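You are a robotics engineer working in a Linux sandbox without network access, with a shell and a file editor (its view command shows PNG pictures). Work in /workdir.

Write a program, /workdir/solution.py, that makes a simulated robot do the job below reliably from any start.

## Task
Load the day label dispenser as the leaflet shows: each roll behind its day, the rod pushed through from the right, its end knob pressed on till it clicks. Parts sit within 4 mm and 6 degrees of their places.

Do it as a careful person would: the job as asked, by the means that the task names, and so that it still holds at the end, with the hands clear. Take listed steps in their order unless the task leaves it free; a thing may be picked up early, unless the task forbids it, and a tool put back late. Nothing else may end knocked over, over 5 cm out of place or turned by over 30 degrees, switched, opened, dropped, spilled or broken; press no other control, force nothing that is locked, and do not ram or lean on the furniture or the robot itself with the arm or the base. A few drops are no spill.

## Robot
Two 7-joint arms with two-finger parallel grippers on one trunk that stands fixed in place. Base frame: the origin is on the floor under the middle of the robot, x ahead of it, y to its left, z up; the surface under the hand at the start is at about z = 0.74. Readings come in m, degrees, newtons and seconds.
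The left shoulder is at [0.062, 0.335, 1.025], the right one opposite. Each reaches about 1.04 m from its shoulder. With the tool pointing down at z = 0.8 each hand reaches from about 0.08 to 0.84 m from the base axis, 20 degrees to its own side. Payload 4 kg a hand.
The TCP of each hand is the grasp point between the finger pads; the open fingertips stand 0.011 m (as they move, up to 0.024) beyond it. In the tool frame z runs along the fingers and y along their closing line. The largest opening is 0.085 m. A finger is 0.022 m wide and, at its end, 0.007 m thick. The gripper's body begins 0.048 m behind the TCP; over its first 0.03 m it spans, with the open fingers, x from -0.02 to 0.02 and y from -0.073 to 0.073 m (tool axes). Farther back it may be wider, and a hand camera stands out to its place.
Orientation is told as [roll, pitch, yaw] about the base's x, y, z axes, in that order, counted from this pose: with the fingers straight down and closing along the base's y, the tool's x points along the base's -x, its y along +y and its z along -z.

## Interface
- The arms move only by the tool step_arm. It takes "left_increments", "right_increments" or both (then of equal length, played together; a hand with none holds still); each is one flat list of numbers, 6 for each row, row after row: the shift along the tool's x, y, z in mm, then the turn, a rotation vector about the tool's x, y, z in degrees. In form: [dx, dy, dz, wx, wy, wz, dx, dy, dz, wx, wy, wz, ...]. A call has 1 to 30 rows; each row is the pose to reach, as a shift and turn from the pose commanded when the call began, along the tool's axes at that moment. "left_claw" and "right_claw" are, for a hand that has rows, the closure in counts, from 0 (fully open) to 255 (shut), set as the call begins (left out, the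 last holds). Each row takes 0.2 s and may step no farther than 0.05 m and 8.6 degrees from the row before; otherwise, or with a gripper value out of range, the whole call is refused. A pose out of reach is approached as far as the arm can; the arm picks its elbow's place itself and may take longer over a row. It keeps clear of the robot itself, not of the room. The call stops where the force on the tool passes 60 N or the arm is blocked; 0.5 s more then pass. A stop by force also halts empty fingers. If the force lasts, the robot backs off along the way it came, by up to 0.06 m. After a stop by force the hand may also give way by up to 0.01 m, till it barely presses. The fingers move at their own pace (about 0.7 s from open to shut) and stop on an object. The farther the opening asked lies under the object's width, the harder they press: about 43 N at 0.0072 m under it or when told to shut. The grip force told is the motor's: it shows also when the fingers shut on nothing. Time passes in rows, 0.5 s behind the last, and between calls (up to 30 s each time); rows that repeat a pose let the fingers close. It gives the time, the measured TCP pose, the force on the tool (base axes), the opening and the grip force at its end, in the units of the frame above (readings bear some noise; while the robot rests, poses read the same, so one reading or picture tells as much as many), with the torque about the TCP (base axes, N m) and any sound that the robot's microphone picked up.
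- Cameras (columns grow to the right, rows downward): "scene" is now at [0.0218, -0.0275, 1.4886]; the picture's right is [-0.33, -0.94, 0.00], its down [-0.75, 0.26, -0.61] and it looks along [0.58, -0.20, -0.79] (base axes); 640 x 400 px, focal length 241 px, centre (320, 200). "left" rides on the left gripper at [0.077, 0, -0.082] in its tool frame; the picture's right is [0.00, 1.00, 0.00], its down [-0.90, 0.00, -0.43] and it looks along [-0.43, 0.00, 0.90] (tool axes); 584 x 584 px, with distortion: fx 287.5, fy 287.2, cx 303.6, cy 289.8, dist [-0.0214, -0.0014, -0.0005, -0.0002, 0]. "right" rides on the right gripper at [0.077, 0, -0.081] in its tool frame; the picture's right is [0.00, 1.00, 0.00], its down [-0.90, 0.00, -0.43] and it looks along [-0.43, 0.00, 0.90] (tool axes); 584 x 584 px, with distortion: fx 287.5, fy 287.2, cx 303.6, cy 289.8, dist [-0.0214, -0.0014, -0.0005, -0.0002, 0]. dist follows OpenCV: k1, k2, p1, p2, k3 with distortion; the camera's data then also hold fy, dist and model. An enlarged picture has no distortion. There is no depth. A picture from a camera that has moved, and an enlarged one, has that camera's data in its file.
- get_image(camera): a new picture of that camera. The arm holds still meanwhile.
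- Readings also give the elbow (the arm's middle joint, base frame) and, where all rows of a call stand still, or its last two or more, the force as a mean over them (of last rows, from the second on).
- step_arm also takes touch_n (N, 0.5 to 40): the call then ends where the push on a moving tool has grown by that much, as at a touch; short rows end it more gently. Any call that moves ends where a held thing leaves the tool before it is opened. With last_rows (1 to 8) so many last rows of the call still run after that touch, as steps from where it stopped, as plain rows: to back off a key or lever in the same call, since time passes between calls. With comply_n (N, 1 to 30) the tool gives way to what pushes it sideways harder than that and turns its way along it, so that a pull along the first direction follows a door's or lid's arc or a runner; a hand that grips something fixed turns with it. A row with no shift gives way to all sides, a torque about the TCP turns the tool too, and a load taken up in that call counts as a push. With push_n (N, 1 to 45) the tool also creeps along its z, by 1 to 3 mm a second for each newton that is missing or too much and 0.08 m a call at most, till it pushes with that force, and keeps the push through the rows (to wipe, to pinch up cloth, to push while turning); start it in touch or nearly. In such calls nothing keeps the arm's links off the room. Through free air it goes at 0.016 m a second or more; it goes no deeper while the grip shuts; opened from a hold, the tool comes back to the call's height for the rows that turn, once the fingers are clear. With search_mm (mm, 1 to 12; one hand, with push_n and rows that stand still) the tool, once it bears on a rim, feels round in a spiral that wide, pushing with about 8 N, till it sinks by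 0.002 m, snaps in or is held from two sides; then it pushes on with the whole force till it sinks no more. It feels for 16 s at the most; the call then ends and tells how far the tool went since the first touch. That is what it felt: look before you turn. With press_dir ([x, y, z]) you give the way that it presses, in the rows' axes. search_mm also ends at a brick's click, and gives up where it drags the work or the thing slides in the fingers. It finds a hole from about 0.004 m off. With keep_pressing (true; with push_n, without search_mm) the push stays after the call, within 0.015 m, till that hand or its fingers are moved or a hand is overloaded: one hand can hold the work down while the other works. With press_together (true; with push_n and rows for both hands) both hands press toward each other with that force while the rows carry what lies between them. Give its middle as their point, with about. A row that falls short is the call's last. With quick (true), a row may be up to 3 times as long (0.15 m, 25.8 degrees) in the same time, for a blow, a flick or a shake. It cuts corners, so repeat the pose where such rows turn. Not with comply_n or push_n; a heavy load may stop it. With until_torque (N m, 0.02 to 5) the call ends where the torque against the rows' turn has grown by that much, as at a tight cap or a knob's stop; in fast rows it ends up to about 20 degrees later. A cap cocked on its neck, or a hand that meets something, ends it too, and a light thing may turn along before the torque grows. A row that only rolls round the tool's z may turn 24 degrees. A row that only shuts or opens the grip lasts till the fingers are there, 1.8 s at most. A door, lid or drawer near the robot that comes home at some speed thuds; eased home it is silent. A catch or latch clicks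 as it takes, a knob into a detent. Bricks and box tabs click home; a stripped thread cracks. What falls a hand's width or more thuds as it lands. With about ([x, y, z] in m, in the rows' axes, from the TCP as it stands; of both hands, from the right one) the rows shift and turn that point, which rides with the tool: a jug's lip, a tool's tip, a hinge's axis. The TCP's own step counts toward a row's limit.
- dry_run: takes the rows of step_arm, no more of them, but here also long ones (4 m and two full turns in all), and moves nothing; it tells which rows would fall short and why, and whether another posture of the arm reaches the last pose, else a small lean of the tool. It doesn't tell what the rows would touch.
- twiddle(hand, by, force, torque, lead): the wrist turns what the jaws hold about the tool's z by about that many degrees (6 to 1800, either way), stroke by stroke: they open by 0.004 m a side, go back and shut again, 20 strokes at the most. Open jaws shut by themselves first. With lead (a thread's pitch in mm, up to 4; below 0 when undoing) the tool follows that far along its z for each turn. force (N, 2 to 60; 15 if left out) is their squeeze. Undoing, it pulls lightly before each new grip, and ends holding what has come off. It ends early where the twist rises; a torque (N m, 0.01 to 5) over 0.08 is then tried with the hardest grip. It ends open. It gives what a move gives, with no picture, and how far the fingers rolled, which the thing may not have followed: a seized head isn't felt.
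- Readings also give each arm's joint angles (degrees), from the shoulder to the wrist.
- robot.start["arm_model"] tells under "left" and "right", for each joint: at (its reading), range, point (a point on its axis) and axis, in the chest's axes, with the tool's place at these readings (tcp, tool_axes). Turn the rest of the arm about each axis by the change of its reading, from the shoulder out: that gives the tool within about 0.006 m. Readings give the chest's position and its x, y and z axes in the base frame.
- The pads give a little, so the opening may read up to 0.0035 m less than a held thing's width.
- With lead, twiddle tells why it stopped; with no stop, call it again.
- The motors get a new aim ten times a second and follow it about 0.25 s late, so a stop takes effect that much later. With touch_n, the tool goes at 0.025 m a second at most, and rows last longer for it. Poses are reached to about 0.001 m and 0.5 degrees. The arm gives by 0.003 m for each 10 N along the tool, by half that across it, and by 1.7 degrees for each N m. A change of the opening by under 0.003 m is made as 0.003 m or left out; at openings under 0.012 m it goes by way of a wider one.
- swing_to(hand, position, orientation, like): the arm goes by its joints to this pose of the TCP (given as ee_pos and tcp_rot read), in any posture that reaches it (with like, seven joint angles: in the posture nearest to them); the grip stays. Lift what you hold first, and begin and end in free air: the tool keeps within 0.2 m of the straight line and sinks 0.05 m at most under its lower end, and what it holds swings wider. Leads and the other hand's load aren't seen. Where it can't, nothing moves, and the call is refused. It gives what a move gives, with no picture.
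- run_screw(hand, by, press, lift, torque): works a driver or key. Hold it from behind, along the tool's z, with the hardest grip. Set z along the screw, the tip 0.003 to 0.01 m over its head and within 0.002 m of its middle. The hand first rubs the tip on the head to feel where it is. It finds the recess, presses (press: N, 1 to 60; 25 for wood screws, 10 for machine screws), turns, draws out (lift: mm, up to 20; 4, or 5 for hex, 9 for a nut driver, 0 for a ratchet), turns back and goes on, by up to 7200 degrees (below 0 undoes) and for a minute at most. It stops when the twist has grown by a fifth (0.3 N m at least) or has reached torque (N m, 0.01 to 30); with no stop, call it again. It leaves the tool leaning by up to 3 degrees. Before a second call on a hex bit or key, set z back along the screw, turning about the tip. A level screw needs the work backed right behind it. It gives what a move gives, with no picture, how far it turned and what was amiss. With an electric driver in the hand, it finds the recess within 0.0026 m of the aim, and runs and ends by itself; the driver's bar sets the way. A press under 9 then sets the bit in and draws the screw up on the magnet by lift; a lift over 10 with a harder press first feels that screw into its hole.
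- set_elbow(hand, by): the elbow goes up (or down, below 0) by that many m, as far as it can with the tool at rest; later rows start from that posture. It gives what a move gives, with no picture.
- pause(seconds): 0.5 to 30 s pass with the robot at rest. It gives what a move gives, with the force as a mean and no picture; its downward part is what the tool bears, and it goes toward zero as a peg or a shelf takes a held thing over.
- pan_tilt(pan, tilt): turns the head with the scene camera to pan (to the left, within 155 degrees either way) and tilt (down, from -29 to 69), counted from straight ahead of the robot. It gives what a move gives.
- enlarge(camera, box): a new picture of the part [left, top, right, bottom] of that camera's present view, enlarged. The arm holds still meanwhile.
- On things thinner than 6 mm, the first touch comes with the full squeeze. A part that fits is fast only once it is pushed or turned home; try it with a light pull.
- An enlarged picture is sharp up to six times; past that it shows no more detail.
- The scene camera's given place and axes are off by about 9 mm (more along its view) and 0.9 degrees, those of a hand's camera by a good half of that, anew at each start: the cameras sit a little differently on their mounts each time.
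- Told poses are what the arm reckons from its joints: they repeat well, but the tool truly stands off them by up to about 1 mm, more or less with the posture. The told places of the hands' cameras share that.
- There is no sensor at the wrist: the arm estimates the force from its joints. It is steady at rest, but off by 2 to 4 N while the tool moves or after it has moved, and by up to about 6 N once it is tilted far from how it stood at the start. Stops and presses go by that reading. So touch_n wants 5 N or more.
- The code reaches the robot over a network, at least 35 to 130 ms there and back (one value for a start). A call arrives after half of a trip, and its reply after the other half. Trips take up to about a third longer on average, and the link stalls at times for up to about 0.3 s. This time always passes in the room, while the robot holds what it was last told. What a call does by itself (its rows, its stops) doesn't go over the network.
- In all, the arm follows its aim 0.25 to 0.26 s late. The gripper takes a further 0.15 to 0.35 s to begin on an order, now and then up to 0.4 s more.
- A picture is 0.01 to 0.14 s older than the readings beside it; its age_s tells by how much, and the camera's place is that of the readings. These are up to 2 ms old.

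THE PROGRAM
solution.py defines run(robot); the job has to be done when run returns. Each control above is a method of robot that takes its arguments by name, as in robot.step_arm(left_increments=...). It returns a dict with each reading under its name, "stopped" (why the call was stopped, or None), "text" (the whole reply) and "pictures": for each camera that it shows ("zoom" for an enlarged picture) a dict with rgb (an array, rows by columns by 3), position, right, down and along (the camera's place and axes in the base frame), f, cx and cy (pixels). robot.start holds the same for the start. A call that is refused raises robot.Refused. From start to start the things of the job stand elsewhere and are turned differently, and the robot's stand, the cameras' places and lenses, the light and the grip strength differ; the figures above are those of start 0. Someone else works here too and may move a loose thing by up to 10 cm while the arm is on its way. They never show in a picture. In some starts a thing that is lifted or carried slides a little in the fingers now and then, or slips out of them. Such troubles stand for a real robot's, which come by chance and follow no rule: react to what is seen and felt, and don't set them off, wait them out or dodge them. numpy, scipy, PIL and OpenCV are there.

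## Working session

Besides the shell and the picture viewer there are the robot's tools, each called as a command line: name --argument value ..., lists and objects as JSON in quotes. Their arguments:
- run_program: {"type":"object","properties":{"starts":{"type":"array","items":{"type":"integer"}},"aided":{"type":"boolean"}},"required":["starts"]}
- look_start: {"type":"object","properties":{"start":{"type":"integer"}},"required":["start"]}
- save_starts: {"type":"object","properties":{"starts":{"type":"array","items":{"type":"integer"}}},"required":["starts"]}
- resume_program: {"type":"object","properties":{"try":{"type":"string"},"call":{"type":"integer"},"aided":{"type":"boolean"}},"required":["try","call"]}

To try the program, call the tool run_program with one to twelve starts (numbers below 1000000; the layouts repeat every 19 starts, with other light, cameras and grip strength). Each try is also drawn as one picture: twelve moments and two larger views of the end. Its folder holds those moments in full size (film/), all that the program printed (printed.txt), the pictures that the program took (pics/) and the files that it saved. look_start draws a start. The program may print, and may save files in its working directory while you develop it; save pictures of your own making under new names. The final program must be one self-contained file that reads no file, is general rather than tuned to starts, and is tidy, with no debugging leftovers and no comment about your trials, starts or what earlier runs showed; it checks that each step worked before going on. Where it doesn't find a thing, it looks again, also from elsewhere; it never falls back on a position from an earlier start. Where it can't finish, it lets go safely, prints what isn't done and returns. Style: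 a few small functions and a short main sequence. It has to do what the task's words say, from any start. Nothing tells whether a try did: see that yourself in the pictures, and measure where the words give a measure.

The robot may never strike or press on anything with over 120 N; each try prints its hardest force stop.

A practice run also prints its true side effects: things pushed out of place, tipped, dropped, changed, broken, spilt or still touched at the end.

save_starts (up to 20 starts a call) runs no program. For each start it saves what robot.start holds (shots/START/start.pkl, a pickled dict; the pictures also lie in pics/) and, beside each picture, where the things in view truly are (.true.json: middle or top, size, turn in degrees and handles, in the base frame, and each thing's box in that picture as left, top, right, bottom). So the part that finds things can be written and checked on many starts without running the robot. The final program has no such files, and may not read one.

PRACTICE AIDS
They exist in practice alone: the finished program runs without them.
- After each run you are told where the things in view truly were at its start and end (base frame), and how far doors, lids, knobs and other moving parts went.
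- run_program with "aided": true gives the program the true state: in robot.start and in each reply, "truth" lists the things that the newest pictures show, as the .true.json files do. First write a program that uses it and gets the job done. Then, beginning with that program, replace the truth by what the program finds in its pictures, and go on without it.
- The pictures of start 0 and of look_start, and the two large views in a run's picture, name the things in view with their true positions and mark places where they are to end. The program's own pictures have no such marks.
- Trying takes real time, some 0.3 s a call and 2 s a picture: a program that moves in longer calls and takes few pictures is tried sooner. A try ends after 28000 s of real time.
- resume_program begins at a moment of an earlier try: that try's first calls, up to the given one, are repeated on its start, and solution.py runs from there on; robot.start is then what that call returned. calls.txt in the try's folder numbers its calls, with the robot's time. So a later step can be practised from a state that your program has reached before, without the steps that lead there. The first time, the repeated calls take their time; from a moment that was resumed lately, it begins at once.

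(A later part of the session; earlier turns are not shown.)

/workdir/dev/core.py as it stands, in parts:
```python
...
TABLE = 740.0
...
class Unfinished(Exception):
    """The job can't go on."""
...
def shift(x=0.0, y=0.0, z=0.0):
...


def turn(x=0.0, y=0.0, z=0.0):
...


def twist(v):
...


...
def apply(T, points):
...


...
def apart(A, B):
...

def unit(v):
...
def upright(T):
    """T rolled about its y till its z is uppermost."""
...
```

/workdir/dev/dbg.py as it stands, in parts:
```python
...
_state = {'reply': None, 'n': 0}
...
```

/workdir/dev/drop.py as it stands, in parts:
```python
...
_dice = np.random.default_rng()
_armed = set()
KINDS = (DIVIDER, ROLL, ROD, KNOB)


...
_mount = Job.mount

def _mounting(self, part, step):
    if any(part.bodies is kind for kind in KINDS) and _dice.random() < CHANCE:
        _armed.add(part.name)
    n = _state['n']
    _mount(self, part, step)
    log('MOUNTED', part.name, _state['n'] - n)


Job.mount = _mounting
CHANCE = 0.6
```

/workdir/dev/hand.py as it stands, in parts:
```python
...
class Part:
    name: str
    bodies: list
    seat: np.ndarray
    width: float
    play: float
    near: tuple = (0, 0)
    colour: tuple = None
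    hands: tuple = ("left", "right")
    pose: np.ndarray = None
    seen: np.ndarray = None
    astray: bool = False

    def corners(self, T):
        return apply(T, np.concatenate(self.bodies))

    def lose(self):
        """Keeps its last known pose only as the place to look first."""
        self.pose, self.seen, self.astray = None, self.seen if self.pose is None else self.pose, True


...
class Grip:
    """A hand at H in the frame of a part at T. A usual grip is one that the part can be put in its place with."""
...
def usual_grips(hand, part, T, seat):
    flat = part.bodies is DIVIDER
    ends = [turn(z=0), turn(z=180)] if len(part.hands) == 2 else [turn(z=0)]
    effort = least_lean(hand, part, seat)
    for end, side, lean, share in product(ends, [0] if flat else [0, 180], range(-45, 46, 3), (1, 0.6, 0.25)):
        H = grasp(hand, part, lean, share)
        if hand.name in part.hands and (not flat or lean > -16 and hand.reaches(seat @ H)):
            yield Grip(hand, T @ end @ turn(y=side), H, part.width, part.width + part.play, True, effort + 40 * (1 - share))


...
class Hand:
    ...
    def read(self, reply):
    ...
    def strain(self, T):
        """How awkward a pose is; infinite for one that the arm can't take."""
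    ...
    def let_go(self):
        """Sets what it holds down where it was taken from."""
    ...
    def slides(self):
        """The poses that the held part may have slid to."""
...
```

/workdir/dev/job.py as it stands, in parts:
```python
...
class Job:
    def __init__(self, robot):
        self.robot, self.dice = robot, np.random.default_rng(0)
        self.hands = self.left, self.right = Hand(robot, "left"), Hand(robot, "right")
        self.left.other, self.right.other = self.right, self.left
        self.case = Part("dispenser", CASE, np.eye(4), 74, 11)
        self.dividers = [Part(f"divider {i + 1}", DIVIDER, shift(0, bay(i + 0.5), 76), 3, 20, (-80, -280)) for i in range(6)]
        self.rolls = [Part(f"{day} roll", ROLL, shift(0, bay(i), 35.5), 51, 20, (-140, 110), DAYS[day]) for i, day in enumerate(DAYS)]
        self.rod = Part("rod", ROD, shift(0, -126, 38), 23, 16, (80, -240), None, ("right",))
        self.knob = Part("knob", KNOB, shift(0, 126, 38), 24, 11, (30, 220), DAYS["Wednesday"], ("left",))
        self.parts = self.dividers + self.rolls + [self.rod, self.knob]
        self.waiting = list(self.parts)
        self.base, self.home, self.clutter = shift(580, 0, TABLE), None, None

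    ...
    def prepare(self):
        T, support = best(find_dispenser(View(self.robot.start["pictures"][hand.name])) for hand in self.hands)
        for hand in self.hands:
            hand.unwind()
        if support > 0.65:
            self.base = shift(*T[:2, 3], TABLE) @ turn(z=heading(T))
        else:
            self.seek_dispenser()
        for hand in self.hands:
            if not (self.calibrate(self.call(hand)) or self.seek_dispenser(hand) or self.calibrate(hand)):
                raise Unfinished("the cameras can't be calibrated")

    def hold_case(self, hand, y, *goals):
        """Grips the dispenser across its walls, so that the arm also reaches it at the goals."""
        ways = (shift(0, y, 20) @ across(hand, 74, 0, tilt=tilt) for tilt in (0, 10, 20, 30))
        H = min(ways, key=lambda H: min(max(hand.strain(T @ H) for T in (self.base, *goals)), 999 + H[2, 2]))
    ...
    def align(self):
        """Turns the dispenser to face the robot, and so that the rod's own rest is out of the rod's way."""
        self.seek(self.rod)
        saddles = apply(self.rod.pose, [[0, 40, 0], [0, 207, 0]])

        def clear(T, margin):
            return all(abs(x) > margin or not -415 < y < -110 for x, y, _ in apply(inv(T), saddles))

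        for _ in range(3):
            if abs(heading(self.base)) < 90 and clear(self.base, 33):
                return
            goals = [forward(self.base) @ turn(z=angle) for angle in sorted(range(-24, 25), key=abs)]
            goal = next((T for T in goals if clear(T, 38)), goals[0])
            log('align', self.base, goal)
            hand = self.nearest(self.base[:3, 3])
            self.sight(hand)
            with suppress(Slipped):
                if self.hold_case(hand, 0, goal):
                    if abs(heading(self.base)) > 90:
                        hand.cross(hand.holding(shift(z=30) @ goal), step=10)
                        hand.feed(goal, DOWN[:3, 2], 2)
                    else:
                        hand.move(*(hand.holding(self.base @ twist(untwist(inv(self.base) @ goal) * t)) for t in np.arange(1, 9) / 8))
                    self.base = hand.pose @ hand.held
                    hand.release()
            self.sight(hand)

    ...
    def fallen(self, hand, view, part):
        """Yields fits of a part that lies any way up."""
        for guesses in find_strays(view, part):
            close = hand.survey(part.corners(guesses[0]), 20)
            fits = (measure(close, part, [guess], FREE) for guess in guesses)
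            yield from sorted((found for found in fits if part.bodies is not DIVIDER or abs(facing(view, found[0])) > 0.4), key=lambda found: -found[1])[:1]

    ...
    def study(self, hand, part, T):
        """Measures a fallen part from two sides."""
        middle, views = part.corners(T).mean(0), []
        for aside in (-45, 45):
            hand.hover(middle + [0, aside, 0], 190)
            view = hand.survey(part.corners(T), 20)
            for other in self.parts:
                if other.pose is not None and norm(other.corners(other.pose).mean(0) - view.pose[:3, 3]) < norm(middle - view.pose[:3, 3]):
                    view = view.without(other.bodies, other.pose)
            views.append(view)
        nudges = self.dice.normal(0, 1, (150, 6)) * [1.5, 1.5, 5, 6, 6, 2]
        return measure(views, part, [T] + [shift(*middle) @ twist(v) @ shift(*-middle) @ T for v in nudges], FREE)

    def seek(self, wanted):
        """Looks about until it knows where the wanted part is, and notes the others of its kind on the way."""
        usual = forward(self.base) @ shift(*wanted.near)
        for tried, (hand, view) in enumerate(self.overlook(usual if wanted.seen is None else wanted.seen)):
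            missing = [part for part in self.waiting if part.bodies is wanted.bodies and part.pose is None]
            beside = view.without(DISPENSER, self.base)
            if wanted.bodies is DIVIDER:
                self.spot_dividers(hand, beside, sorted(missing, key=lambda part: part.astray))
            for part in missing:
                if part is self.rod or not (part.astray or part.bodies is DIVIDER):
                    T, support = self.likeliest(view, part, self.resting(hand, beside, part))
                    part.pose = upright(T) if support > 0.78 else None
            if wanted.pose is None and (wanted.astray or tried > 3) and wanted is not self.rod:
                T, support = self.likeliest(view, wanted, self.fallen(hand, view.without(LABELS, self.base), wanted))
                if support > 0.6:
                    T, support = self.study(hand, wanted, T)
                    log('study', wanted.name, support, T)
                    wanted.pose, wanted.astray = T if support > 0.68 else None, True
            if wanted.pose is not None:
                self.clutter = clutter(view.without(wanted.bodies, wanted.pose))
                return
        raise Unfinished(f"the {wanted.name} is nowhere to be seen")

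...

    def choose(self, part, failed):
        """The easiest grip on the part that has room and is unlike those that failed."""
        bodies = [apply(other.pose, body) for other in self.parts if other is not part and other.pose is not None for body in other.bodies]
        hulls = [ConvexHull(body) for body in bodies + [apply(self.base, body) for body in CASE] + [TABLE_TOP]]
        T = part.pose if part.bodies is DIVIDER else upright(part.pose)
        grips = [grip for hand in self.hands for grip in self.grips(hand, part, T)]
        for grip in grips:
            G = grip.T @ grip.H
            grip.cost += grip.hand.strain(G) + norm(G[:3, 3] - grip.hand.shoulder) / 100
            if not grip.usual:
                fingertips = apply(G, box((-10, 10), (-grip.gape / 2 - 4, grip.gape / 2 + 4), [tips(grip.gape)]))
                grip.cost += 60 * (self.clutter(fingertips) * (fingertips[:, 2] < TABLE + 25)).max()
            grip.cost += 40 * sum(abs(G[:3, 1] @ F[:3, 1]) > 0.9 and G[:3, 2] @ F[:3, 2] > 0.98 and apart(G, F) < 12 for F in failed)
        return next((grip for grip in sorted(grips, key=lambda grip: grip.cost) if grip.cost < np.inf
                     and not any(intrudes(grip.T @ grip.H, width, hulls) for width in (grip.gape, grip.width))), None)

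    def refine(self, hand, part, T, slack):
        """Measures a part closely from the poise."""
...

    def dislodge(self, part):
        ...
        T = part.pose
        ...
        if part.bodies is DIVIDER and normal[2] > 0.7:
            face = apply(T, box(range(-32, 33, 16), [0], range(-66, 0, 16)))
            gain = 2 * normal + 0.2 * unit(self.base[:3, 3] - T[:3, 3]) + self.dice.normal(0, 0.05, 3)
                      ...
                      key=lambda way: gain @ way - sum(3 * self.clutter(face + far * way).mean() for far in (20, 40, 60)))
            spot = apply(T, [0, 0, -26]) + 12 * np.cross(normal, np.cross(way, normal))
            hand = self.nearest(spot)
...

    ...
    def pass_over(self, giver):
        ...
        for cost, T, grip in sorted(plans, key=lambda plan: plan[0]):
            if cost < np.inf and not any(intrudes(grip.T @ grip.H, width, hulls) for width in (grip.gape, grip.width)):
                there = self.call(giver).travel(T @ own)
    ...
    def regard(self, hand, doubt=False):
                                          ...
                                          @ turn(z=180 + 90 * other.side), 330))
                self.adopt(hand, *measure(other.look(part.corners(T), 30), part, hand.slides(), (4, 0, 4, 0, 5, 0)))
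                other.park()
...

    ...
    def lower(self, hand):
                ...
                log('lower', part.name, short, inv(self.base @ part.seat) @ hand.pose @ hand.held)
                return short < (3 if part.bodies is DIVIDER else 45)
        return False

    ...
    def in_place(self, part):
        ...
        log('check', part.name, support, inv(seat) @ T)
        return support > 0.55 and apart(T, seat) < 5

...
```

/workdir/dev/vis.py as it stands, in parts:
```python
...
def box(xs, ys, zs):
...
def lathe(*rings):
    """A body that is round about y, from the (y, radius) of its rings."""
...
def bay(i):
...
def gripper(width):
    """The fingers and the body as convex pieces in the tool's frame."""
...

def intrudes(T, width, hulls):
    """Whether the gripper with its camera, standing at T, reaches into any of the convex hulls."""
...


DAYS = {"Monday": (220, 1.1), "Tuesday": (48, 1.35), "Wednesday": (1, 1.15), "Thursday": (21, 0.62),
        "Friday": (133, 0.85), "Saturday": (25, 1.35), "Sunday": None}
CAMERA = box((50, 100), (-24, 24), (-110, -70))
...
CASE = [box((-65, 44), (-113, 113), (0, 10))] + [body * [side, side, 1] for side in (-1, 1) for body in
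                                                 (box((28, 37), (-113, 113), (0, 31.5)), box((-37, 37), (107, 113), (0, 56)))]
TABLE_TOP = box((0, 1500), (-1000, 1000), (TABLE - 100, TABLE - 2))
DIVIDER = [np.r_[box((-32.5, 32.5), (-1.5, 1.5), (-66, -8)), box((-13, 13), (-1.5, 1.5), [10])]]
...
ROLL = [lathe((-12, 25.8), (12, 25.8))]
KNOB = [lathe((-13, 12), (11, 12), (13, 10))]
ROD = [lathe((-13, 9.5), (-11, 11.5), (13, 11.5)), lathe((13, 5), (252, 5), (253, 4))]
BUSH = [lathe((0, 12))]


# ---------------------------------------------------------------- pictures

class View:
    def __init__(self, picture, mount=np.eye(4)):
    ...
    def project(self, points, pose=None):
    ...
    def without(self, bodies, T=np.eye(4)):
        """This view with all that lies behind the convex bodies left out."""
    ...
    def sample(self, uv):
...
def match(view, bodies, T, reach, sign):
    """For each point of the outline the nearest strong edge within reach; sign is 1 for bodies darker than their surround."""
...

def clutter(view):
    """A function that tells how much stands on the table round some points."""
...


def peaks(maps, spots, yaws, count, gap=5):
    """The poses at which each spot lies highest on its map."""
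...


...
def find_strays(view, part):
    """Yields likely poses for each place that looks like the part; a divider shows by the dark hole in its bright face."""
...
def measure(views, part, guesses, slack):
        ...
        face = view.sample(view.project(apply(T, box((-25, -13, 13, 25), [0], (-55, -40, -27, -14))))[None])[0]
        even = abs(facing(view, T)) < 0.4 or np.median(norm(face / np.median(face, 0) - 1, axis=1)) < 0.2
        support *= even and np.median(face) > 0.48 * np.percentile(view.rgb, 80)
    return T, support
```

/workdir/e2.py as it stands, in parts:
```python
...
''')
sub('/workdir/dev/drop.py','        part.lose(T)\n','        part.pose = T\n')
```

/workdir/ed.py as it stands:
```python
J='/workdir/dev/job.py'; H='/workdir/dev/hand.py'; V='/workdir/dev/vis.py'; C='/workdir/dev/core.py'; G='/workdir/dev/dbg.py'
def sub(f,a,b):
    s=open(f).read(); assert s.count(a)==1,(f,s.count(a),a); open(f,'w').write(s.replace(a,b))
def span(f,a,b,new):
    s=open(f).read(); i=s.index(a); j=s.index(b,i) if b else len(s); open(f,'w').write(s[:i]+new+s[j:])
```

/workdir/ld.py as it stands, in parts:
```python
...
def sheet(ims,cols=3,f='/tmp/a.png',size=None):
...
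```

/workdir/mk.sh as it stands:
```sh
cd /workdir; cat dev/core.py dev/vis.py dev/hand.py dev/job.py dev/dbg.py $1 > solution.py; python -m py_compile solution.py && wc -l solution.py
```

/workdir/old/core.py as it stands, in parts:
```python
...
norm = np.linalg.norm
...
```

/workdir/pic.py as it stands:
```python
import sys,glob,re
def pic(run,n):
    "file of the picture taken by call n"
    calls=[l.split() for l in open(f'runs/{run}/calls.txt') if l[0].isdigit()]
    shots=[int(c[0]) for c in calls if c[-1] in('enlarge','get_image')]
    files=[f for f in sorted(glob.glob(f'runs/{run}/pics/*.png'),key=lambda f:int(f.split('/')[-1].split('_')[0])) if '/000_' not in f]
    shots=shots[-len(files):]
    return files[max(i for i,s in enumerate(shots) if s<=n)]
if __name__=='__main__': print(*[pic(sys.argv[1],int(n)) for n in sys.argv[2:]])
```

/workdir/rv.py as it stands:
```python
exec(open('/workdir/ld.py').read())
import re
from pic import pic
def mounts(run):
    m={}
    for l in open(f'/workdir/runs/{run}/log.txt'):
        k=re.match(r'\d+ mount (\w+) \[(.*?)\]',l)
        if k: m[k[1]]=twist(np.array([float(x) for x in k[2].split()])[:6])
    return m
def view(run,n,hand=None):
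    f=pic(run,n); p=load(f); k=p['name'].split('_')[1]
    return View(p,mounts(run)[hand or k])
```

```bash
cd /workdir; awk '$1>=97 && $1<=156' runs/027_start2/log.txt | grep -v " hop " | cut -c1-110; python mont.py /tmp/a.png 3 400 $(python pic.py 027_start2 170 172 110) $(python pic.py 027_start3 152 198 200)
```

```text
97 grip 2.7
102 sight left 1.00 [617.8 95.8 739.9 0.00 0.00 -3.5]
104 strip 1.00 [0.06 -0.09 0.05 0.00 0.00 0.02]
105 doubt 0.93 [1.40 -0.52 0.00 -0.08 -0.00 0.00]
107 held divider 1 0.44 2.7 [4.2 0.02 -4.1 -0.02 3.5 -0.01]
108 held divider 1 0.93 2.7 [1.40 -0.52 0.00 -0.08 -0.00 0.00]
114 lower divider 1 4.1 [-0.38 -0.19 4.1 0.03 -0.33 -0.06]
115 TRUE divider 1 off [1.9 -0.48 -5.2] at [625.0 173.0 828.0] 87.0 3 2.7
116 strip 1.00 [0.35 -0.22 -0.15 0.00 0.00 0.04]
118 sight left 1.00 [618.1 95.5 739.9 0.00 0.00 -3.5]
120 doubt 0.93 [1.6 -0.06 -0.00 0.01 0.00 0.00]
122 held divider 1 0.44 2.7 [2.9 0.00 -6.8 0.00 2.6 0.00]
123 held divider 1 0.93 2.7 [1.6 -0.06 -0.00 0.01 0.00 0.00]
137 lower divider 1 7.2 [0.86 -0.11 7.2 0.03 -0.33 -0.17]
138 TRUE divider 1 off [0.71 -0.28 -8.3] at [623.0 173.0 829.0] 87.0 3 2.7
139 strip 1.00 [-0.22 0.18 -0.11 0.00 0.00 -0.02]
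141 sight left 1.00 [617.9 95.5 740.1 0.00 0.00 -3.5]
143 doubt 0.98 [0.20 0.01 0.00 0.01 -0.00 0.00]
145 held divider 1 0.52 2.7 [1.13 -0.02 -9.4 0.02 2.1 0.00]
146 held divider 1 0.98 2.7 [0.20 0.01 0.00 0.01 -0.00 0.00]
153 lower divider 1 8.8 [-0.04 -0.34 8.8 0.14 -0.13 -0.11]
154 TRUE divider 1 off [-0.75 -6.5 -4.7] at [503.0 4.0 852.0] 174.0 58 2.7
```

View /tmp/a.png

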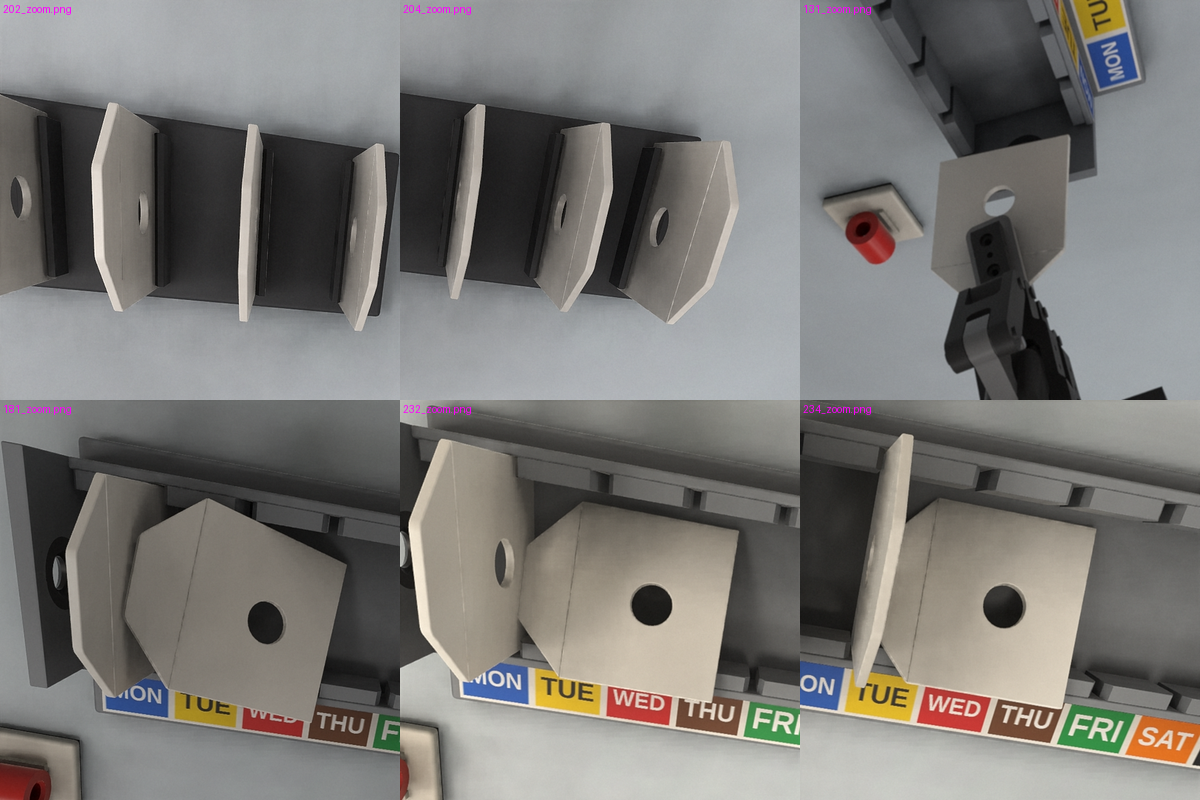

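```bash
cd /workdir; grep -E "get_image" runs/027_start2/calls.txt | awk '$1>155{printf "%s ",$1}'; echo; python lg.py 027_start2 155 260 reach,dividers,hover,held,lower,doubt | cut -c1-100; awk '$1>155 && $2=="spot"' runs/027_start2/log.txt | cut -c1-80 | head -8;  python mont.py /tmp/a.png 3 400 $(python pic.py 027_start2 162 174 183)
```

```text
161 175 181 189 199 209 219 229 238 252 
159 check d 1 0.00 [-4 2.3 10 0.4 0 0.2]
172 study d 1 0.00 [509 -282 803 67 -13 4]
249 study d 1 0.00 [631 224 788 -10 -90 -149]
163 spot divider 1 0.62 [510.4 -276.3 816.5 57.5 -12.8 8.6]
166 spot divider 1 0.00 [530.2 -187.6 791.3 -129.5 -103.9 47.6]
167 spot divider 1 0.00 [462.5 17.6 767.0 -147.0 -38.2 33.3]
168 spot divider 1 0.00 [522.6 -264.9 794.9 38.7 -19.2 -95.4]
177 spot divider 1 0.51 [757.9 259.4 772.2 -64.9 -109.6 -99.4]
178 spot divider 1 0.39 [705.1 -166.4 803.1 36.8 -4.6 -72.1]
184 spot divider 1 0.00 [495.6 298.3 800.9 -45.9 -39.7 -93.6]
186 spot divider 1 0.43 [479.8 302.0 870.7 -33.5 -45.8 -79.4]
```

View /tmp/a.png

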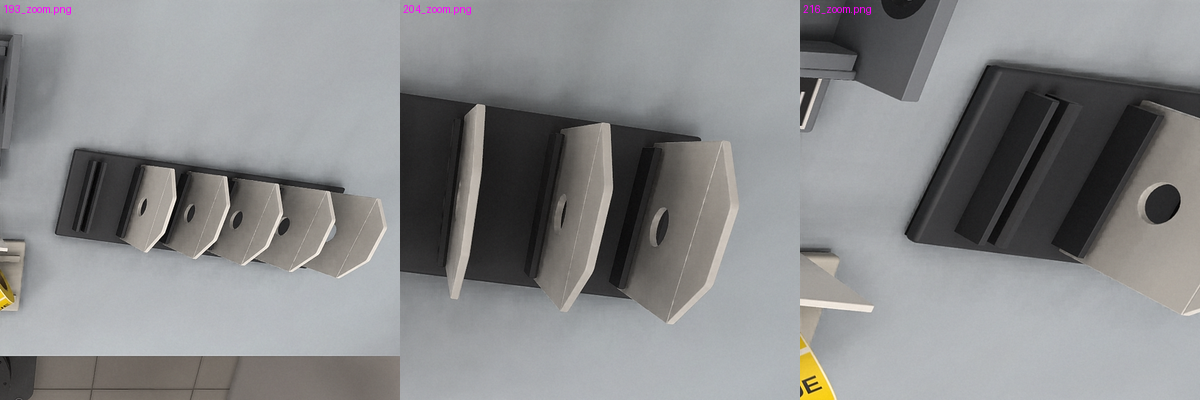

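```bash
cd /workdir; cat > t.py <<'EOF'
exec(open('rv.py').read())
ims=[]
for n in (161,175,181,189,199,219):
    v=view('027_start2',n); uv=v.project(np.array([[502,21,772.]]))[0].astype(int)
    im=cv2.copyMakeBorder(v.rgb.astype(np.uint8),60,60,60,60,0)
    ims.append(cv2.resize(im[uv[1]:uv[1]+120,uv[0]:uv[0]+120],(300,300),interpolation=cv2.INTER_CUBIC))
sheet(ims,3)
EOF
python t.py
```

```text
(no output)
```

View /tmp/a.png

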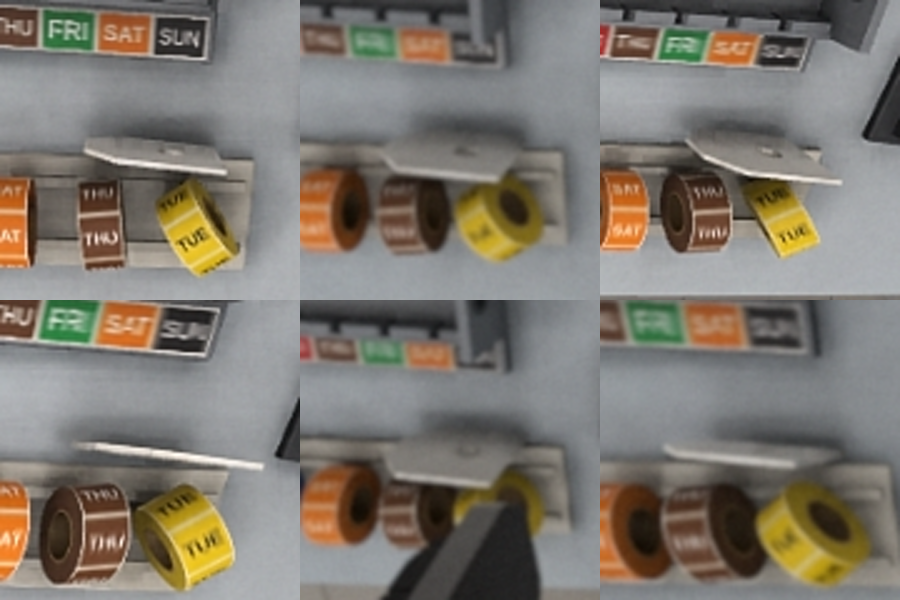

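```bash
cd /workdir; cat > e5.py <<'EOF'
from ed import *
span(V,'def clutter(view)','def peaks(maps','')
span(V,'def intrudes(','DAYS =','''def overlap(points, hulls):
    """How deep the points reach into any of the convex hulls."""
    return max(-(points @ hull.equations[:, :3].T + hull.equations[:, 3]).max(1).min() for hull in hulls)


def filled(bodies):
    return np.concatenate([(body[:, None] * t + body * (1 - t)).reshape(-1, 3) for body in bodies for t in (0.25, 0.5)])


def has_room(T, grip, hulls):
    """Whether the gripper with its camera, standing at T, is clear of the hulls both open and shut."""
    return all(overlap(apply(T, filled(gripper(width) + [CAMERA])), hulls) < 1.1 for width in (grip.gape, grip.width))


''')
sub(V,'''BUSH = [lathe((0, 12))]
''','''BUSH = [lathe((0, 12))]
STAND = box((-39, 39), (-25, 25), (-74, -52))
RACK = box((-33, 33), (-32, 32), (-33.5, -19))
ROD_REST = box((-18, 18), (20, 227), (-27, -12))
KNOB_REST = box((-16, 16), (-20, 20), (-20, -10))
''')
sub(V,'axis=1)) < 0.2\n','axis=1)) < 0.35\n')
open(V,'a').write('''

def printed(view, T):
    """Whether the top of a roll at T shows print."""
    arc = np.radians(np.arange(-45, 45, 2.0))
    lines = np.array([[[25.8 * np.sin(a), y, 25.8 * np.cos(a)] for a in arc] for y in (-2, 0, 2)])
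    level = view.sample(view.project(apply(T, lines))).mean(2)
    log('print', np.abs(np.diff(level)).mean() / level.mean())
    return np.abs(np.diff(level)).mean() > 0.06 * level.mean()
''')
sub(H,'''    bodies: list
    seat''','''    bodies: list
    rest: np.ndarray
    seat''')
sub(H,'''            yield Grip(hand, T @ end @ turn(y=side), H, part.width, part.width + part.play, True, effort + 40 * (1 - share))''',
'''            cost = effort + 40 * (1 - share) + flat * abs(lean - effort) / 3
            yield Grip(hand, T @ end @ turn(y=side), H, part.width, part.width + part.play, True, cost)''')
sub(J,'"dispenser", CASE, np.eye(4)','"dispenser", CASE, TABLE_TOP, np.eye(4)')
sub(J,'DIVIDER, shift(0, bay(i + 0.5), 76)','DIVIDER, STAND, shift(0, bay(i + 0.5), 76)')
sub(J,'ROLL, shift(0, bay(i), 35.5)','ROLL, RACK, shift(0, bay(i), 35.5)')
sub(J,'"rod", ROD, shift','"rod", ROD, ROD_REST, shift')
sub(J,'"knob", KNOB, shift','"knob", KNOB, KNOB_REST, shift')
sub(J,'self.base, self.home, self.clutter = shift(580, 0, TABLE), None, None','self.base, self.home, self.rests = shift(580, 0, TABLE), None, {}')
sub(J,'''        self.seek(self.rod)
        saddles''','''        saddles''')
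sub(J,'''                raise Unfinished("the cameras can't be calibrated")
''','''                raise Unfinished("the cameras can't be calibrated")
        for part in [self.rod] + self.dividers + self.rolls + [self.knob]:
            if part.pose is None:
                self.seek(part)
''')
sub(J,'''                self.clutter = clutter(view.without(wanted.bodies, wanted.pose))
''','''                self.rests.update({part: apply(part.pose, part.rest) for part in missing if part.pose is not None and not part.astray})
''')
sub(J,'''        for guesses in find_strays(view, part):''','''        for other in self.parts:
            if other.pose is not None and other.colour == part.colour and part.bodies is not DIVIDER:
                view = view.without(other.bodies, other.pose)
        for guesses in find_strays(view, part):''')
sub(J,'T if support > 0.68 else None, True','T if support > (0.68 if wanted.bodies is DIVIDER else 0.76) else None, True')
span(J,'    def choose(self','    def refine(self','''    def obstacles(self, part):
        bodies = [apply(other.pose, body) for other in self.parts if other is not part and other.pose is not None for body in other.bodies]
        bodies += [apply(self.base, body) for body in CASE] + [TABLE_TOP] + list(self.rests.values()) * part.astray
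        return [ConvexHull(body) for body in bodies]

    def choose(self, part, failed):
        """The easiest grip on the part that has room and is unlike those that failed."""
        hulls, T = self.obstacles(part), part.pose if part.bodies is DIVIDER else upright(part.pose)
        grips = [grip for hand in self.hands for grip in self.grips(hand, part, T)]
        for grip in grips:
            G = grip.T @ grip.H
            grip.cost += grip.hand.strain(G) + norm(G[:3, 3] - grip.hand.shoulder) / 100
            grip.cost += 40 * sum(abs(G[:3, 1] @ F[:3, 1]) > 0.9 and G[:3, 2] @ F[:3, 2] > 0.98 and apart(G, F) < 12 for F in failed)
        grips.sort(key=lambda grip: grip.cost)
        return next((grip for grip in grips if grip.cost < np.inf and has_room(grip.T @ grip.H, grip, hulls)), None)

''')
span(J,'            face = apply(T, box(range(-32','            spot = apply(T, [0, 0, -26])','''            points, hulls = apply(T, filled(DIVIDER)), self.obstacles(part)
            gain = 2 * normal + 0.2 * unit(self.base[:3, 3] - T[:3, 3]) + self.dice.normal(0, 0.1, 3)
            way = max((turn(z=angle)[:3, 0] for angle in range(0, 360, 10)),
                      key=lambda way: gain @ way - sum(np.clip(overlap(points + far * way, hulls) / 6, 0, 1) for far in (8, 20, 40, 60)))
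''')
sub(J,'if cost < np.inf and not any(intrudes(grip.T @ grip.H, width, hulls) for width in (grip.gape, grip.width)):','if cost < np.inf and has_room(grip.T @ grip.H, grip, hulls):')
sub(J,'hand.slides(), (4, 0, 4, 0, 5, 0)))','hand.slides(), (4, 0.3, 4, 0.3, 5, 0.3)))')
sub(J,'return short < (3 if part.bodies is DIVIDER else 45)','return short < (10 if part.bodies is DIVIDER else 45)')
sub(J,'return support > 0.55 and apart(T, seat) < 5','return support > 0.55 and apart(T, seat) < 5 and (part.bodies is DIVIDER or printed(view, T))')
EOF
python e5.py; cat > t.py <<'EOF'
exec(open('rv.py').read())
log=lambda *a: print(*[round(x,3) if isinstance(x,float) else x for x in a],end=' ')
def base(run,n):
    for l in open(f'runs/{run}/log.txt'):
        k=re.match(r'(\d+) sight \w+ \S+ \[(.*?)\]',l)
        if k and int(k[1])<=n: T=twist(np.array(k[2].split(),float))
    return T
for run in ('027_start1','027_start4','025_start7','025_start18'):
  for l in open(f'runs/{run}/log.txt'):
    k=re.match(r'(\d+) check (\w+) roll \S+ \[(.*?)\]',l)
    if k:
        n=int(k[1]); i=list(DAYS).index(k[2]); T=base(run,n)@shift(0,bay(i),35.5)@twist(np.array(k[3].split(),float))
        v=view(run,n,'left'); v2=view(run,n,'right')
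        print(k[2][:3],end=' '); printed(v,T); printed(v2,T); print(end='| ')
  print()
EOF
python t.py | sed 's/print //g'
```

```text
Mon 0.03461965 0.030712025 | Tue 0.08311101 0.0703287 | Wed 0.030408392 0.02695092 | Thu 0.029830026 0.0248898 | Fri 0.18625209 0.22712749 | Sat 0.026619077 0.027662415 | Sun 0.31485394 0.31657025 | 
Mon 0.024681935 0.026881598 | Tue 0.02587858 0.019860039 | Wed 0.031839054 0.020635614 | Thu 0.21300292 0.21937214 | Fri 0.24064235 0.18309629 | Sat 0.1692089 0.098984554 | Sun 0.035868894 0.028733293 | 
Mon 0.16389519 0.14861125 | Tue 0.087458156 0.08926539 | Wed 0.1761557 0.15680663 | Thu 0.21757749 0.21957773 | Fri 0.18115664 0.1910708 | Sat 0.1102926 0.123546645 | Sun 0.32518414 0.3585974 | 
Mon 0.15085672 0.13382426 | Tue 0.072425805 0.07921209 | Wed 0.15580823 0.19054388 | Thu 0.17692314 0.18838203 | Fri 0.1733615 0.22764416 | Sat 0.108896144 0.09625779 | Sun 0.40060955 0.28747392 | 
```

```bash
cd /workdir; cat > e6.py <<'EOF'
from ed import *
span(V,'    level = view.sample(view.project(apply(T, lines)))',None,'''    rgb = view.sample(view.project(apply(T, lines)))
    steps = np.abs(rgb[:, 2:] - rgb[:, :-2]).max(2)
    log('print', np.percentile(steps, 92) / rgb.mean())
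    return np.percentile(steps, 92) > 0.25 * rgb.mean()
''')
EOF
python e6.py; python t.py | sed 's/print //g' | sed -E 's/([0-9]\.[0-9]{2})[0-9]+/\1/g'
```

```text
Mon 0.09 0.10 | Tue 1.06 1.04 | Wed 0.09 0.08 | Thu 0.08 0.08 | Fri 1.63 1.65 | Sat 0.08 0.08 | Sun 2.20 2.44 | 
Mon 0.09 0.08 | Tue 0.09 0.06 | Wed 0.14 0.07 | Thu 1.66 1.73 | Fri 1.68 1.62 | Sat 1.26 1.17 | Sun 0.18 0.09 | 
Mon 1.55 1.41 | Tue 1.05 1.06 | Wed 1.33 1.32 | Thu 1.53 1.51 | Fri 1.55 1.52 | Sat 1.17 1.16 | Sun 2.28 2.37 | 
Mon 1.47 1.53 | Tue 1.02 1.08 | Wed 1.28 1.25 | Thu 1.38 1.64 | Fri 1.57 1.61 | Sat 1.12 1.11 | Sun 2.32 2.10 | 
```

```bash
cd /workdir; cat > e7.py <<'EOF'
from ed import *
sub(V,"    log('print', np.percentile(steps, 92) / rgb.mean())\n","")
sub(V,"> 0.25 * rgb.mean()","> 0.5 * rgb.mean()")
D='/workdir/dev/drop.py'
span(D,'def _mounting',None,'''def _mounting(self, part, step):
    if _dice.random() < CHANCE['d' if part.bodies is DIVIDER else 'r' if part.bodies is ROLL else part.name]:
        _armed.add(part.name)
    n = _state['n']
    try:
        _mount(self, part, step)
        log('MOUNTED', part.name, _state['n'] - n)
    except Unfinished as e:
        log('GAVEUP', part.name, _state['n'] - n, e)
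        self.let_go()
        self.waiting.remove(part)
        _state['gave'] = _state.get('gave', 0) + 1
        if _state['gave'] > 1:
            raise


Job.mount = _mounting
CHANCE = dict(d=0.15, r=0.45, rod=0.3, knob=0.3)
''')
sub(D,"KINDS = (DIVIDER, ROLL, ROD, KNOB)\n","")
EOF
python e7.py; sh mk.sh dev/drop.py; cat > ev.py <<'EOF'
"events per run: python ev.py 028"
import sys,glob,re
for f in sorted(glob.glob(f'runs/{sys.argv[1]}_*/log.txt')):
    out=[];drop={}
    for l in open(f):
        l=l.replace('divider ','d').replace(' roll',''); w=l.split()
        if w[1]=='DROP': drop[w[2]]=w[0]
        elif w[1]=='STOP' and 'left the tool' in l: out.append(f'real@{w[0]}')
        elif w[1]=='STOP': out.append(f'stop@{w[0]}')
        elif w[1]=='GAVEUP': out.append(f'**{w[2]}@{drop.get(w[2],"-")}..{w[0]} {"unseen" if "nowhere" in l else "nopick" if "picked" in l else "other"}')
        elif w[1]=='MOUNTED' and (w[2] in drop or int(w[3])>42): out.append(f'{w[2][:4]}@{drop.get(w[2],"-"+w[0])}+{w[3]}')
    print(f.split('/')[1],*out)
EOF
```

```text
1383 solution.py
```

run_program --starts '[6,8,9,10,11]' --aided true

```text
start 6: the program ran to its end; ended at 825 s after 531 calls; force stops 0; side effects: none; picture: runs/028_start6/film.png
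truly, at the start (base frame, m): label dispenser middle [0.544, 0.115, 0.768], turned -98.0 degrees; roll divider middle [0.421, -0.147, 0.786], turned -62.0 degrees; roll divider middle [0.441, -0.184, 0.786], turned -62.0 degrees; roll divider middle [0.461, -0.221, 0.786], turned -62.0 degrees; roll divider middle [0.481, -0.258, 0.786], turned -62.0 degrees; roll divider middle [0.501, -0.295, 0.786], turned -62.0 degrees; roll divider middle [0.521, -0.332, 0.786], turned -62.0 degrees; monday label roll middle [0.405, 0.253, 0.773], turned 0.0 degrees; tuesday label roll middle [0.389, 0.086, 0.773], turned 0.0 degrees; wednesday label roll middle [0.42, 0.421, 0.773], turned 0.0 degrees; thursday label roll middle [0.394, 0.142, 0.773], turned 0.0 degrees; friday label roll middle [0.415, 0.365, 0.773], turned 0.0 degrees; saturday label roll middle [0.4, 0.198, 0.773], turned 0.0 degrees; sunday label roll middle [0.41, 0.309, 0.773], turned 0.0 degrees; dispenser rod middle [0.694, -0.117, 0.767], turned -171.0 degrees; end knob middle [0.564, 0.305, 0.76], turned 3.0 degrees
truly, at the end (base frame, m): label dispenser middle [0.545, 0.117, 0.768], turned -98.0 degrees; roll divider middle [0.565, 0.193, 0.788], turned -98.0 degrees; roll divider middle [0.561, 0.162, 0.788], turned -98.0 degrees; roll divider middle [0.556, 0.132, 0.788], turned -98.0 degrees; roll divider middle [0.552, 0.101, 0.788], turned -98.0 degrees; roll divider middle [0.547, 0.07, 0.788], turned 82.0 degrees; roll divider middle [0.544, 0.039, 0.788], turned -98.0 degrees; monday label roll middle [0.567, 0.209, 0.776], turned 174.0 degrees; tuesday label roll middle [0.564, 0.177, 0.776], turned 171.0 degrees; wednesday label roll middle [0.56, 0.147, 0.776], turned 172.0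 degrees; thursday label roll middle [0.555, 0.116, 0.775], turned 170.0 degrees; friday label roll middle [0.55, 0.085, 0.775], turned 170.0 degrees; saturday label roll middle [0.548, 0.054, 0.776], turned 172.0 degrees; sunday label roll middle [0.544, 0.023, 0.775], turned 172.0 degrees; dispenser rod middle [0.553, 0.108, 0.777], turned -8.0 degrees; end knob middle [0.572, 0.241, 0.777], turned -8.0 degrees

start 8: the program ran to its end; ended at 784 s after 468 calls; force stops 0; side effects: none; picture: runs/028_start8/film.png
truly, at the start (base frame, m): label dispenser middle [0.714, -0.016, 0.768], turned -82.0 degrees; roll divider middle [0.544, -0.28, 0.786], turned -60.0 degrees; roll divider middle [0.565, -0.316, 0.786], turned -60.0 degrees; roll divider middle [0.586, -0.353, 0.786], turned -60.0 degrees; roll divider middle [0.608, -0.389, 0.786], turned -60.0 degrees; roll divider middle [0.629, -0.425, 0.786], turned -60.0 degrees; roll divider middle [0.65, -0.461, 0.786], turned -60.0 degrees; monday label roll middle [0.534, 0.096, 0.773], turned -86.0 degrees; tuesday label roll middle [0.523, -0.072, 0.773], turned -86.0 degrees; wednesday label roll middle [0.544, 0.263, 0.773], turned -88.0 degrees; thursday label roll middle [0.526, -0.016, 0.773], turned -88.0 degrees; friday label roll middle [0.541, 0.208, 0.773], turned -86.0 degrees; saturday label roll middle [0.53, 0.04, 0.773], turned -86.0 degrees; sunday label roll middle [0.537, 0.152, 0.773], turned -90.0 degrees; dispenser rod middle [0.751, -0.361, 0.767], turned 173.0 degrees; end knob middle [0.799, 0.205, 0.76], turned 17.0 degrees
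truly, at the end (base frame, m): label dispenser middle [0.713, -0.016, 0.768], turned -88.0 degrees; roll divider middle [0.724, -0.063, 0.788], turned -88.0 degrees; roll divider middle [0.721, 0.062, 0.788], turned -88.0 degrees; roll divider middle [0.721, 0.03, 0.788], turned -88.0 degrees; roll divider middle [0.722, -0.001, 0.788], turned -89.0 degrees; roll divider middle [0.724, -0.032, 0.788], turned -88.0 degrees; roll divider middle [0.725, -0.094, 0.788], turned -88.0 degrees; monday label roll middle [0.72, 0.077, 0.776], turned 1.0 degrees; tuesday label roll middle [0.721, 0.046, 0.776], turned 1.0 degrees; wednesday label roll middle [0.724, 0.014, 0.776], turned 2.0 degrees; thursday label roll middle [0.725, -0.015, 0.776], turned 2.0 degrees; friday label roll middle [0.723, -0.048, 0.776], turned -179.0 degrees; saturday label roll middle [0.727, -0.078, 0.776], turned -178.0 degrees; sunday label roll middle [0.726, -0.108, 0.776], turned 1.0 degrees; dispenser rod middle [0.723, -0.024, 0.777], turned -178.0 degrees; end knob middle [0.719, 0.11, 0.777], turned 2.0 degrees

start 9: the program ran to its end; ended at 1804 s after 1416 calls; force stops 0; side effects: none; picture: runs/028_start9/film.png
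truly, at the start (base frame, m): label dispenser middle [0.536, 0.175, 0.768], turned -95.0 degrees; roll divider middle [0.525, 0.0, 0.786], turned -100.0 degrees; roll divider middle [0.518, -0.041, 0.786], turned -100.0 degrees; roll divider middle [0.511, -0.082, 0.786], turned -100.0 degrees; roll divider middle [0.504, -0.124, 0.786], turned -100.0 degrees; roll divider middle [0.496, -0.165, 0.786], turned -100.0 degrees; roll divider middle [0.489, -0.206, 0.786], turned -100.0 degrees; monday label roll middle [0.403, 0.267, 0.773], turned 0.0 degrees; tuesday label roll middle [0.399, 0.099, 0.773], turned 0.0 degrees; wednesday label roll middle [0.408, 0.435, 0.773], turned 0.0 degrees; thursday label roll middle [0.4, 0.155, 0.773], turned 0.0 degrees; friday label roll middle [0.407, 0.379, 0.773], turned 0.0 degrees; saturday label roll middle [0.402, 0.211, 0.773], turned 0.0 degrees; sunday label roll middle [0.405, 0.323, 0.773], turned 0.0 degrees; dispenser rod middle [0.669, -0.048, 0.767], turned 174.0 degrees; end knob middle [0.589, 0.398, 0.76], turned -2.0 degrees
truly, at the end (base frame, m): label dispenser middle [0.529, 0.167, 0.768], turned -98.0 degrees; roll divider middle [0.549, 0.242, 0.788], turned -98.0 degrees; roll divider middle [0.544, 0.212, 0.788], turned -98.0 degrees; roll divider middle [0.54, 0.181, 0.788], turned -98.0 degrees; roll divider middle [0.536, 0.15, 0.788], turned -98.0 degrees; roll divider middle [0.532, 0.12, 0.788], turned -98.0 degrees; roll divider middle [0.528, 0.089, 0.788], turned -98.0 degrees; monday label roll middle [0.551, 0.258, 0.776], turned 172.0 degrees; tuesday label roll middle [0.547, 0.227, 0.776], turned 172.0 degrees; wednesday label roll middle [0.543, 0.196, 0.776], turned 172.0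 degrees; thursday label roll middle [0.538, 0.164, 0.776], turned -8.0 degrees; friday label roll middle [0.534, 0.133, 0.776], turned 172.0 degrees; saturday label roll middle [0.53, 0.105, 0.776], turned 172.0 degrees; sunday label roll middle [0.526, 0.072, 0.776], turned 172.0 degrees; dispenser rod middle [0.521, 0.035, 0.777], turned -15.0 degrees; end knob middle [0.547, 0.327, 0.752], turned 178.0 degrees

start 10: the program ran to its end; ended at 1002 s after 561 calls; force stops 0; side effects: none; picture: runs/028_start10/film.png
truly, at the start (base frame, m): label dispenser middle [0.605, 0.03, 0.768], turned -88.0 degrees; roll divider middle [0.603, -0.193, 0.786], turned -94.0 degrees; roll divider middle [0.6, -0.235, 0.786], turned -94.0 degrees; roll divider middle [0.597, -0.277, 0.786], turned -94.0 degrees; roll divider middle [0.595, -0.319, 0.786], turned -94.0 degrees; roll divider middle [0.592, -0.361, 0.786], turned -94.0 degrees; roll divider middle [0.589, -0.403, 0.786], turned -94.0 degrees; monday label roll middle [0.452, 0.141, 0.773], turned -86.0 degrees; tuesday label roll middle [0.479, -0.024, 0.773], turned -86.0 degrees; wednesday label roll middle [0.426, 0.307, 0.773], turned -86.0 degrees; thursday label roll middle [0.47, 0.031, 0.773], turned -86.0 degrees; friday label roll middle [0.434, 0.252, 0.773], turned -86.0 degrees; saturday label roll middle [0.461, 0.086, 0.773], turned -86.0 degrees; sunday label roll middle [0.443, 0.197, 0.773], turned -86.0 degrees; dispenser rod middle [0.69, -0.316, 0.767], turned 180.0 degrees; end knob middle [0.571, 0.254, 0.76], turned -26.0 degrees
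truly, at the end (base frame, m): label dispenser middle [0.605, 0.03, 0.768], turned -88.0 degrees; roll divider middle [0.613, 0.108, 0.788], turned -88.0 degrees; roll divider middle [0.614, 0.077, 0.788], turned -88.0 degrees; roll divider middle [0.615, 0.046, 0.788], turned -88.0 degrees; roll divider middle [0.616, 0.016, 0.788], turned -88.0 degrees; roll divider middle [0.618, -0.047, 0.788], turned -89.0 degrees; roll divider middle [0.616, -0.017, 0.788], turned -88.0 degrees; monday label roll middle [0.614, 0.124, 0.776], turned 1.0 degrees; tuesday label roll middle [0.53, 0.005, 0.767], turned 168.0 degrees; wednesday label roll middle [0.613, 0.06, 0.775], turned -168.0 degrees; thursday label roll middle [0.614, 0.03, 0.775], turned -168.0 degrees; friday label roll middle [0.616, -0.001, 0.775], turned -178.0 degrees; saturday label roll middle [0.562, 0.084, 0.776], turned -87.0 degrees; sunday label roll middle [0.443, 0.197, 0.773], turned -169.0 degrees; dispenser rod middle [0.69, -0.316, 0.767], turned 180.0 degrees; end knob middle [0.571, 0.254, 0.76], turned -26.0 degrees
Stopped: the dispenser can't be measured. Not in place: Sunday roll, rod, knob.

start 11: the program ran to its end; ended at 1252 s after 805 calls; force stops 0; side effects: none; picture: runs/028_start11/film.png
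truly, at the start (base frame, m): label dispenser middle [0.592, 0.182, 0.768], turned -100.0 degrees; roll divider middle [0.561, -0.079, 0.786], turned -116.0 degrees; roll divider middle [0.542, -0.117, 0.786], turned -116.0 degrees; roll divider middle [0.524, -0.154, 0.786], turned -116.0 degrees; roll divider middle [0.505, -0.192, 0.786], turned -116.0 degrees; roll divider middle [0.487, -0.23, 0.786], turned -116.0 degrees; roll divider middle [0.468, -0.268, 0.786], turned -116.0 degrees; monday label roll middle [0.428, 0.215, 0.773], turned 0.0 degrees; tuesday label roll middle [0.425, 0.047, 0.773], turned 0.0 degrees; wednesday label roll middle [0.431, 0.383, 0.773], turned 0.0 degrees; thursday label roll middle [0.426, 0.103, 0.773], turned 0.0 degrees; friday label roll middle [0.43, 0.327, 0.773], turned 0.0 degrees; saturday label roll middle [0.427, 0.159, 0.773], turned 0.0 degrees; sunday label roll middle [0.429, 0.271, 0.773], turned 0.0 degrees; dispenser rod middle [0.694, -0.127, 0.767], turned -170.0 degrees; end knob middle [0.685, 0.414, 0.76], turned 3.0 degrees
truly, at the end (base frame, m): label dispenser middle [0.701, 0.171, 0.768], turned -73.0 degrees; roll divider middle [0.686, 0.247, 0.788], turned -72.0 degrees; roll divider middle [0.712, 0.144, 0.764], turned 17.0 degrees; roll divider middle [0.443, -0.208, 0.784], turned -115.0 degrees; roll divider middle [0.469, -0.267, 0.786], turned -116.0 degrees; monday label roll middle [0.428, 0.215, 0.773], turned 0.0 degrees; tuesday label roll middle [0.425, 0.047, 0.773], turned 0.0 degrees; wednesday label roll middle [0.431, 0.383, 0.773], turned 0.0 degrees; thursday label roll middle [0.426, 0.103, 0.773], turned 0.0 degrees; friday label roll middle [0.43, 0.327, 0.773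], turned 0.0 degrees; saturday label roll middle [0.427, 0.159, 0.773], turned 0.0 degrees; sunday label roll middle [0.429, 0.271, 0.773], turned 0.0 degrees; dispenser rod middle [0.694, -0.127, 0.767], turned -170.0 degrees; end knob middle [0.685, 0.414, 0.76], turned 3.0 degrees; roll rest middle [0.428, 0.215, 0.746], turned -91.0 degrees; divider stand middle [0.515, -0.173, 0.751], turned -116.0 degrees
Stopped: the divider 5 is nowhere to be seen. Not in place: divider 6, Monday roll, Tuesday roll, Wednesday roll, Thursday roll, Friday roll, Saturday roll, Sunday roll, rod, knob.
```

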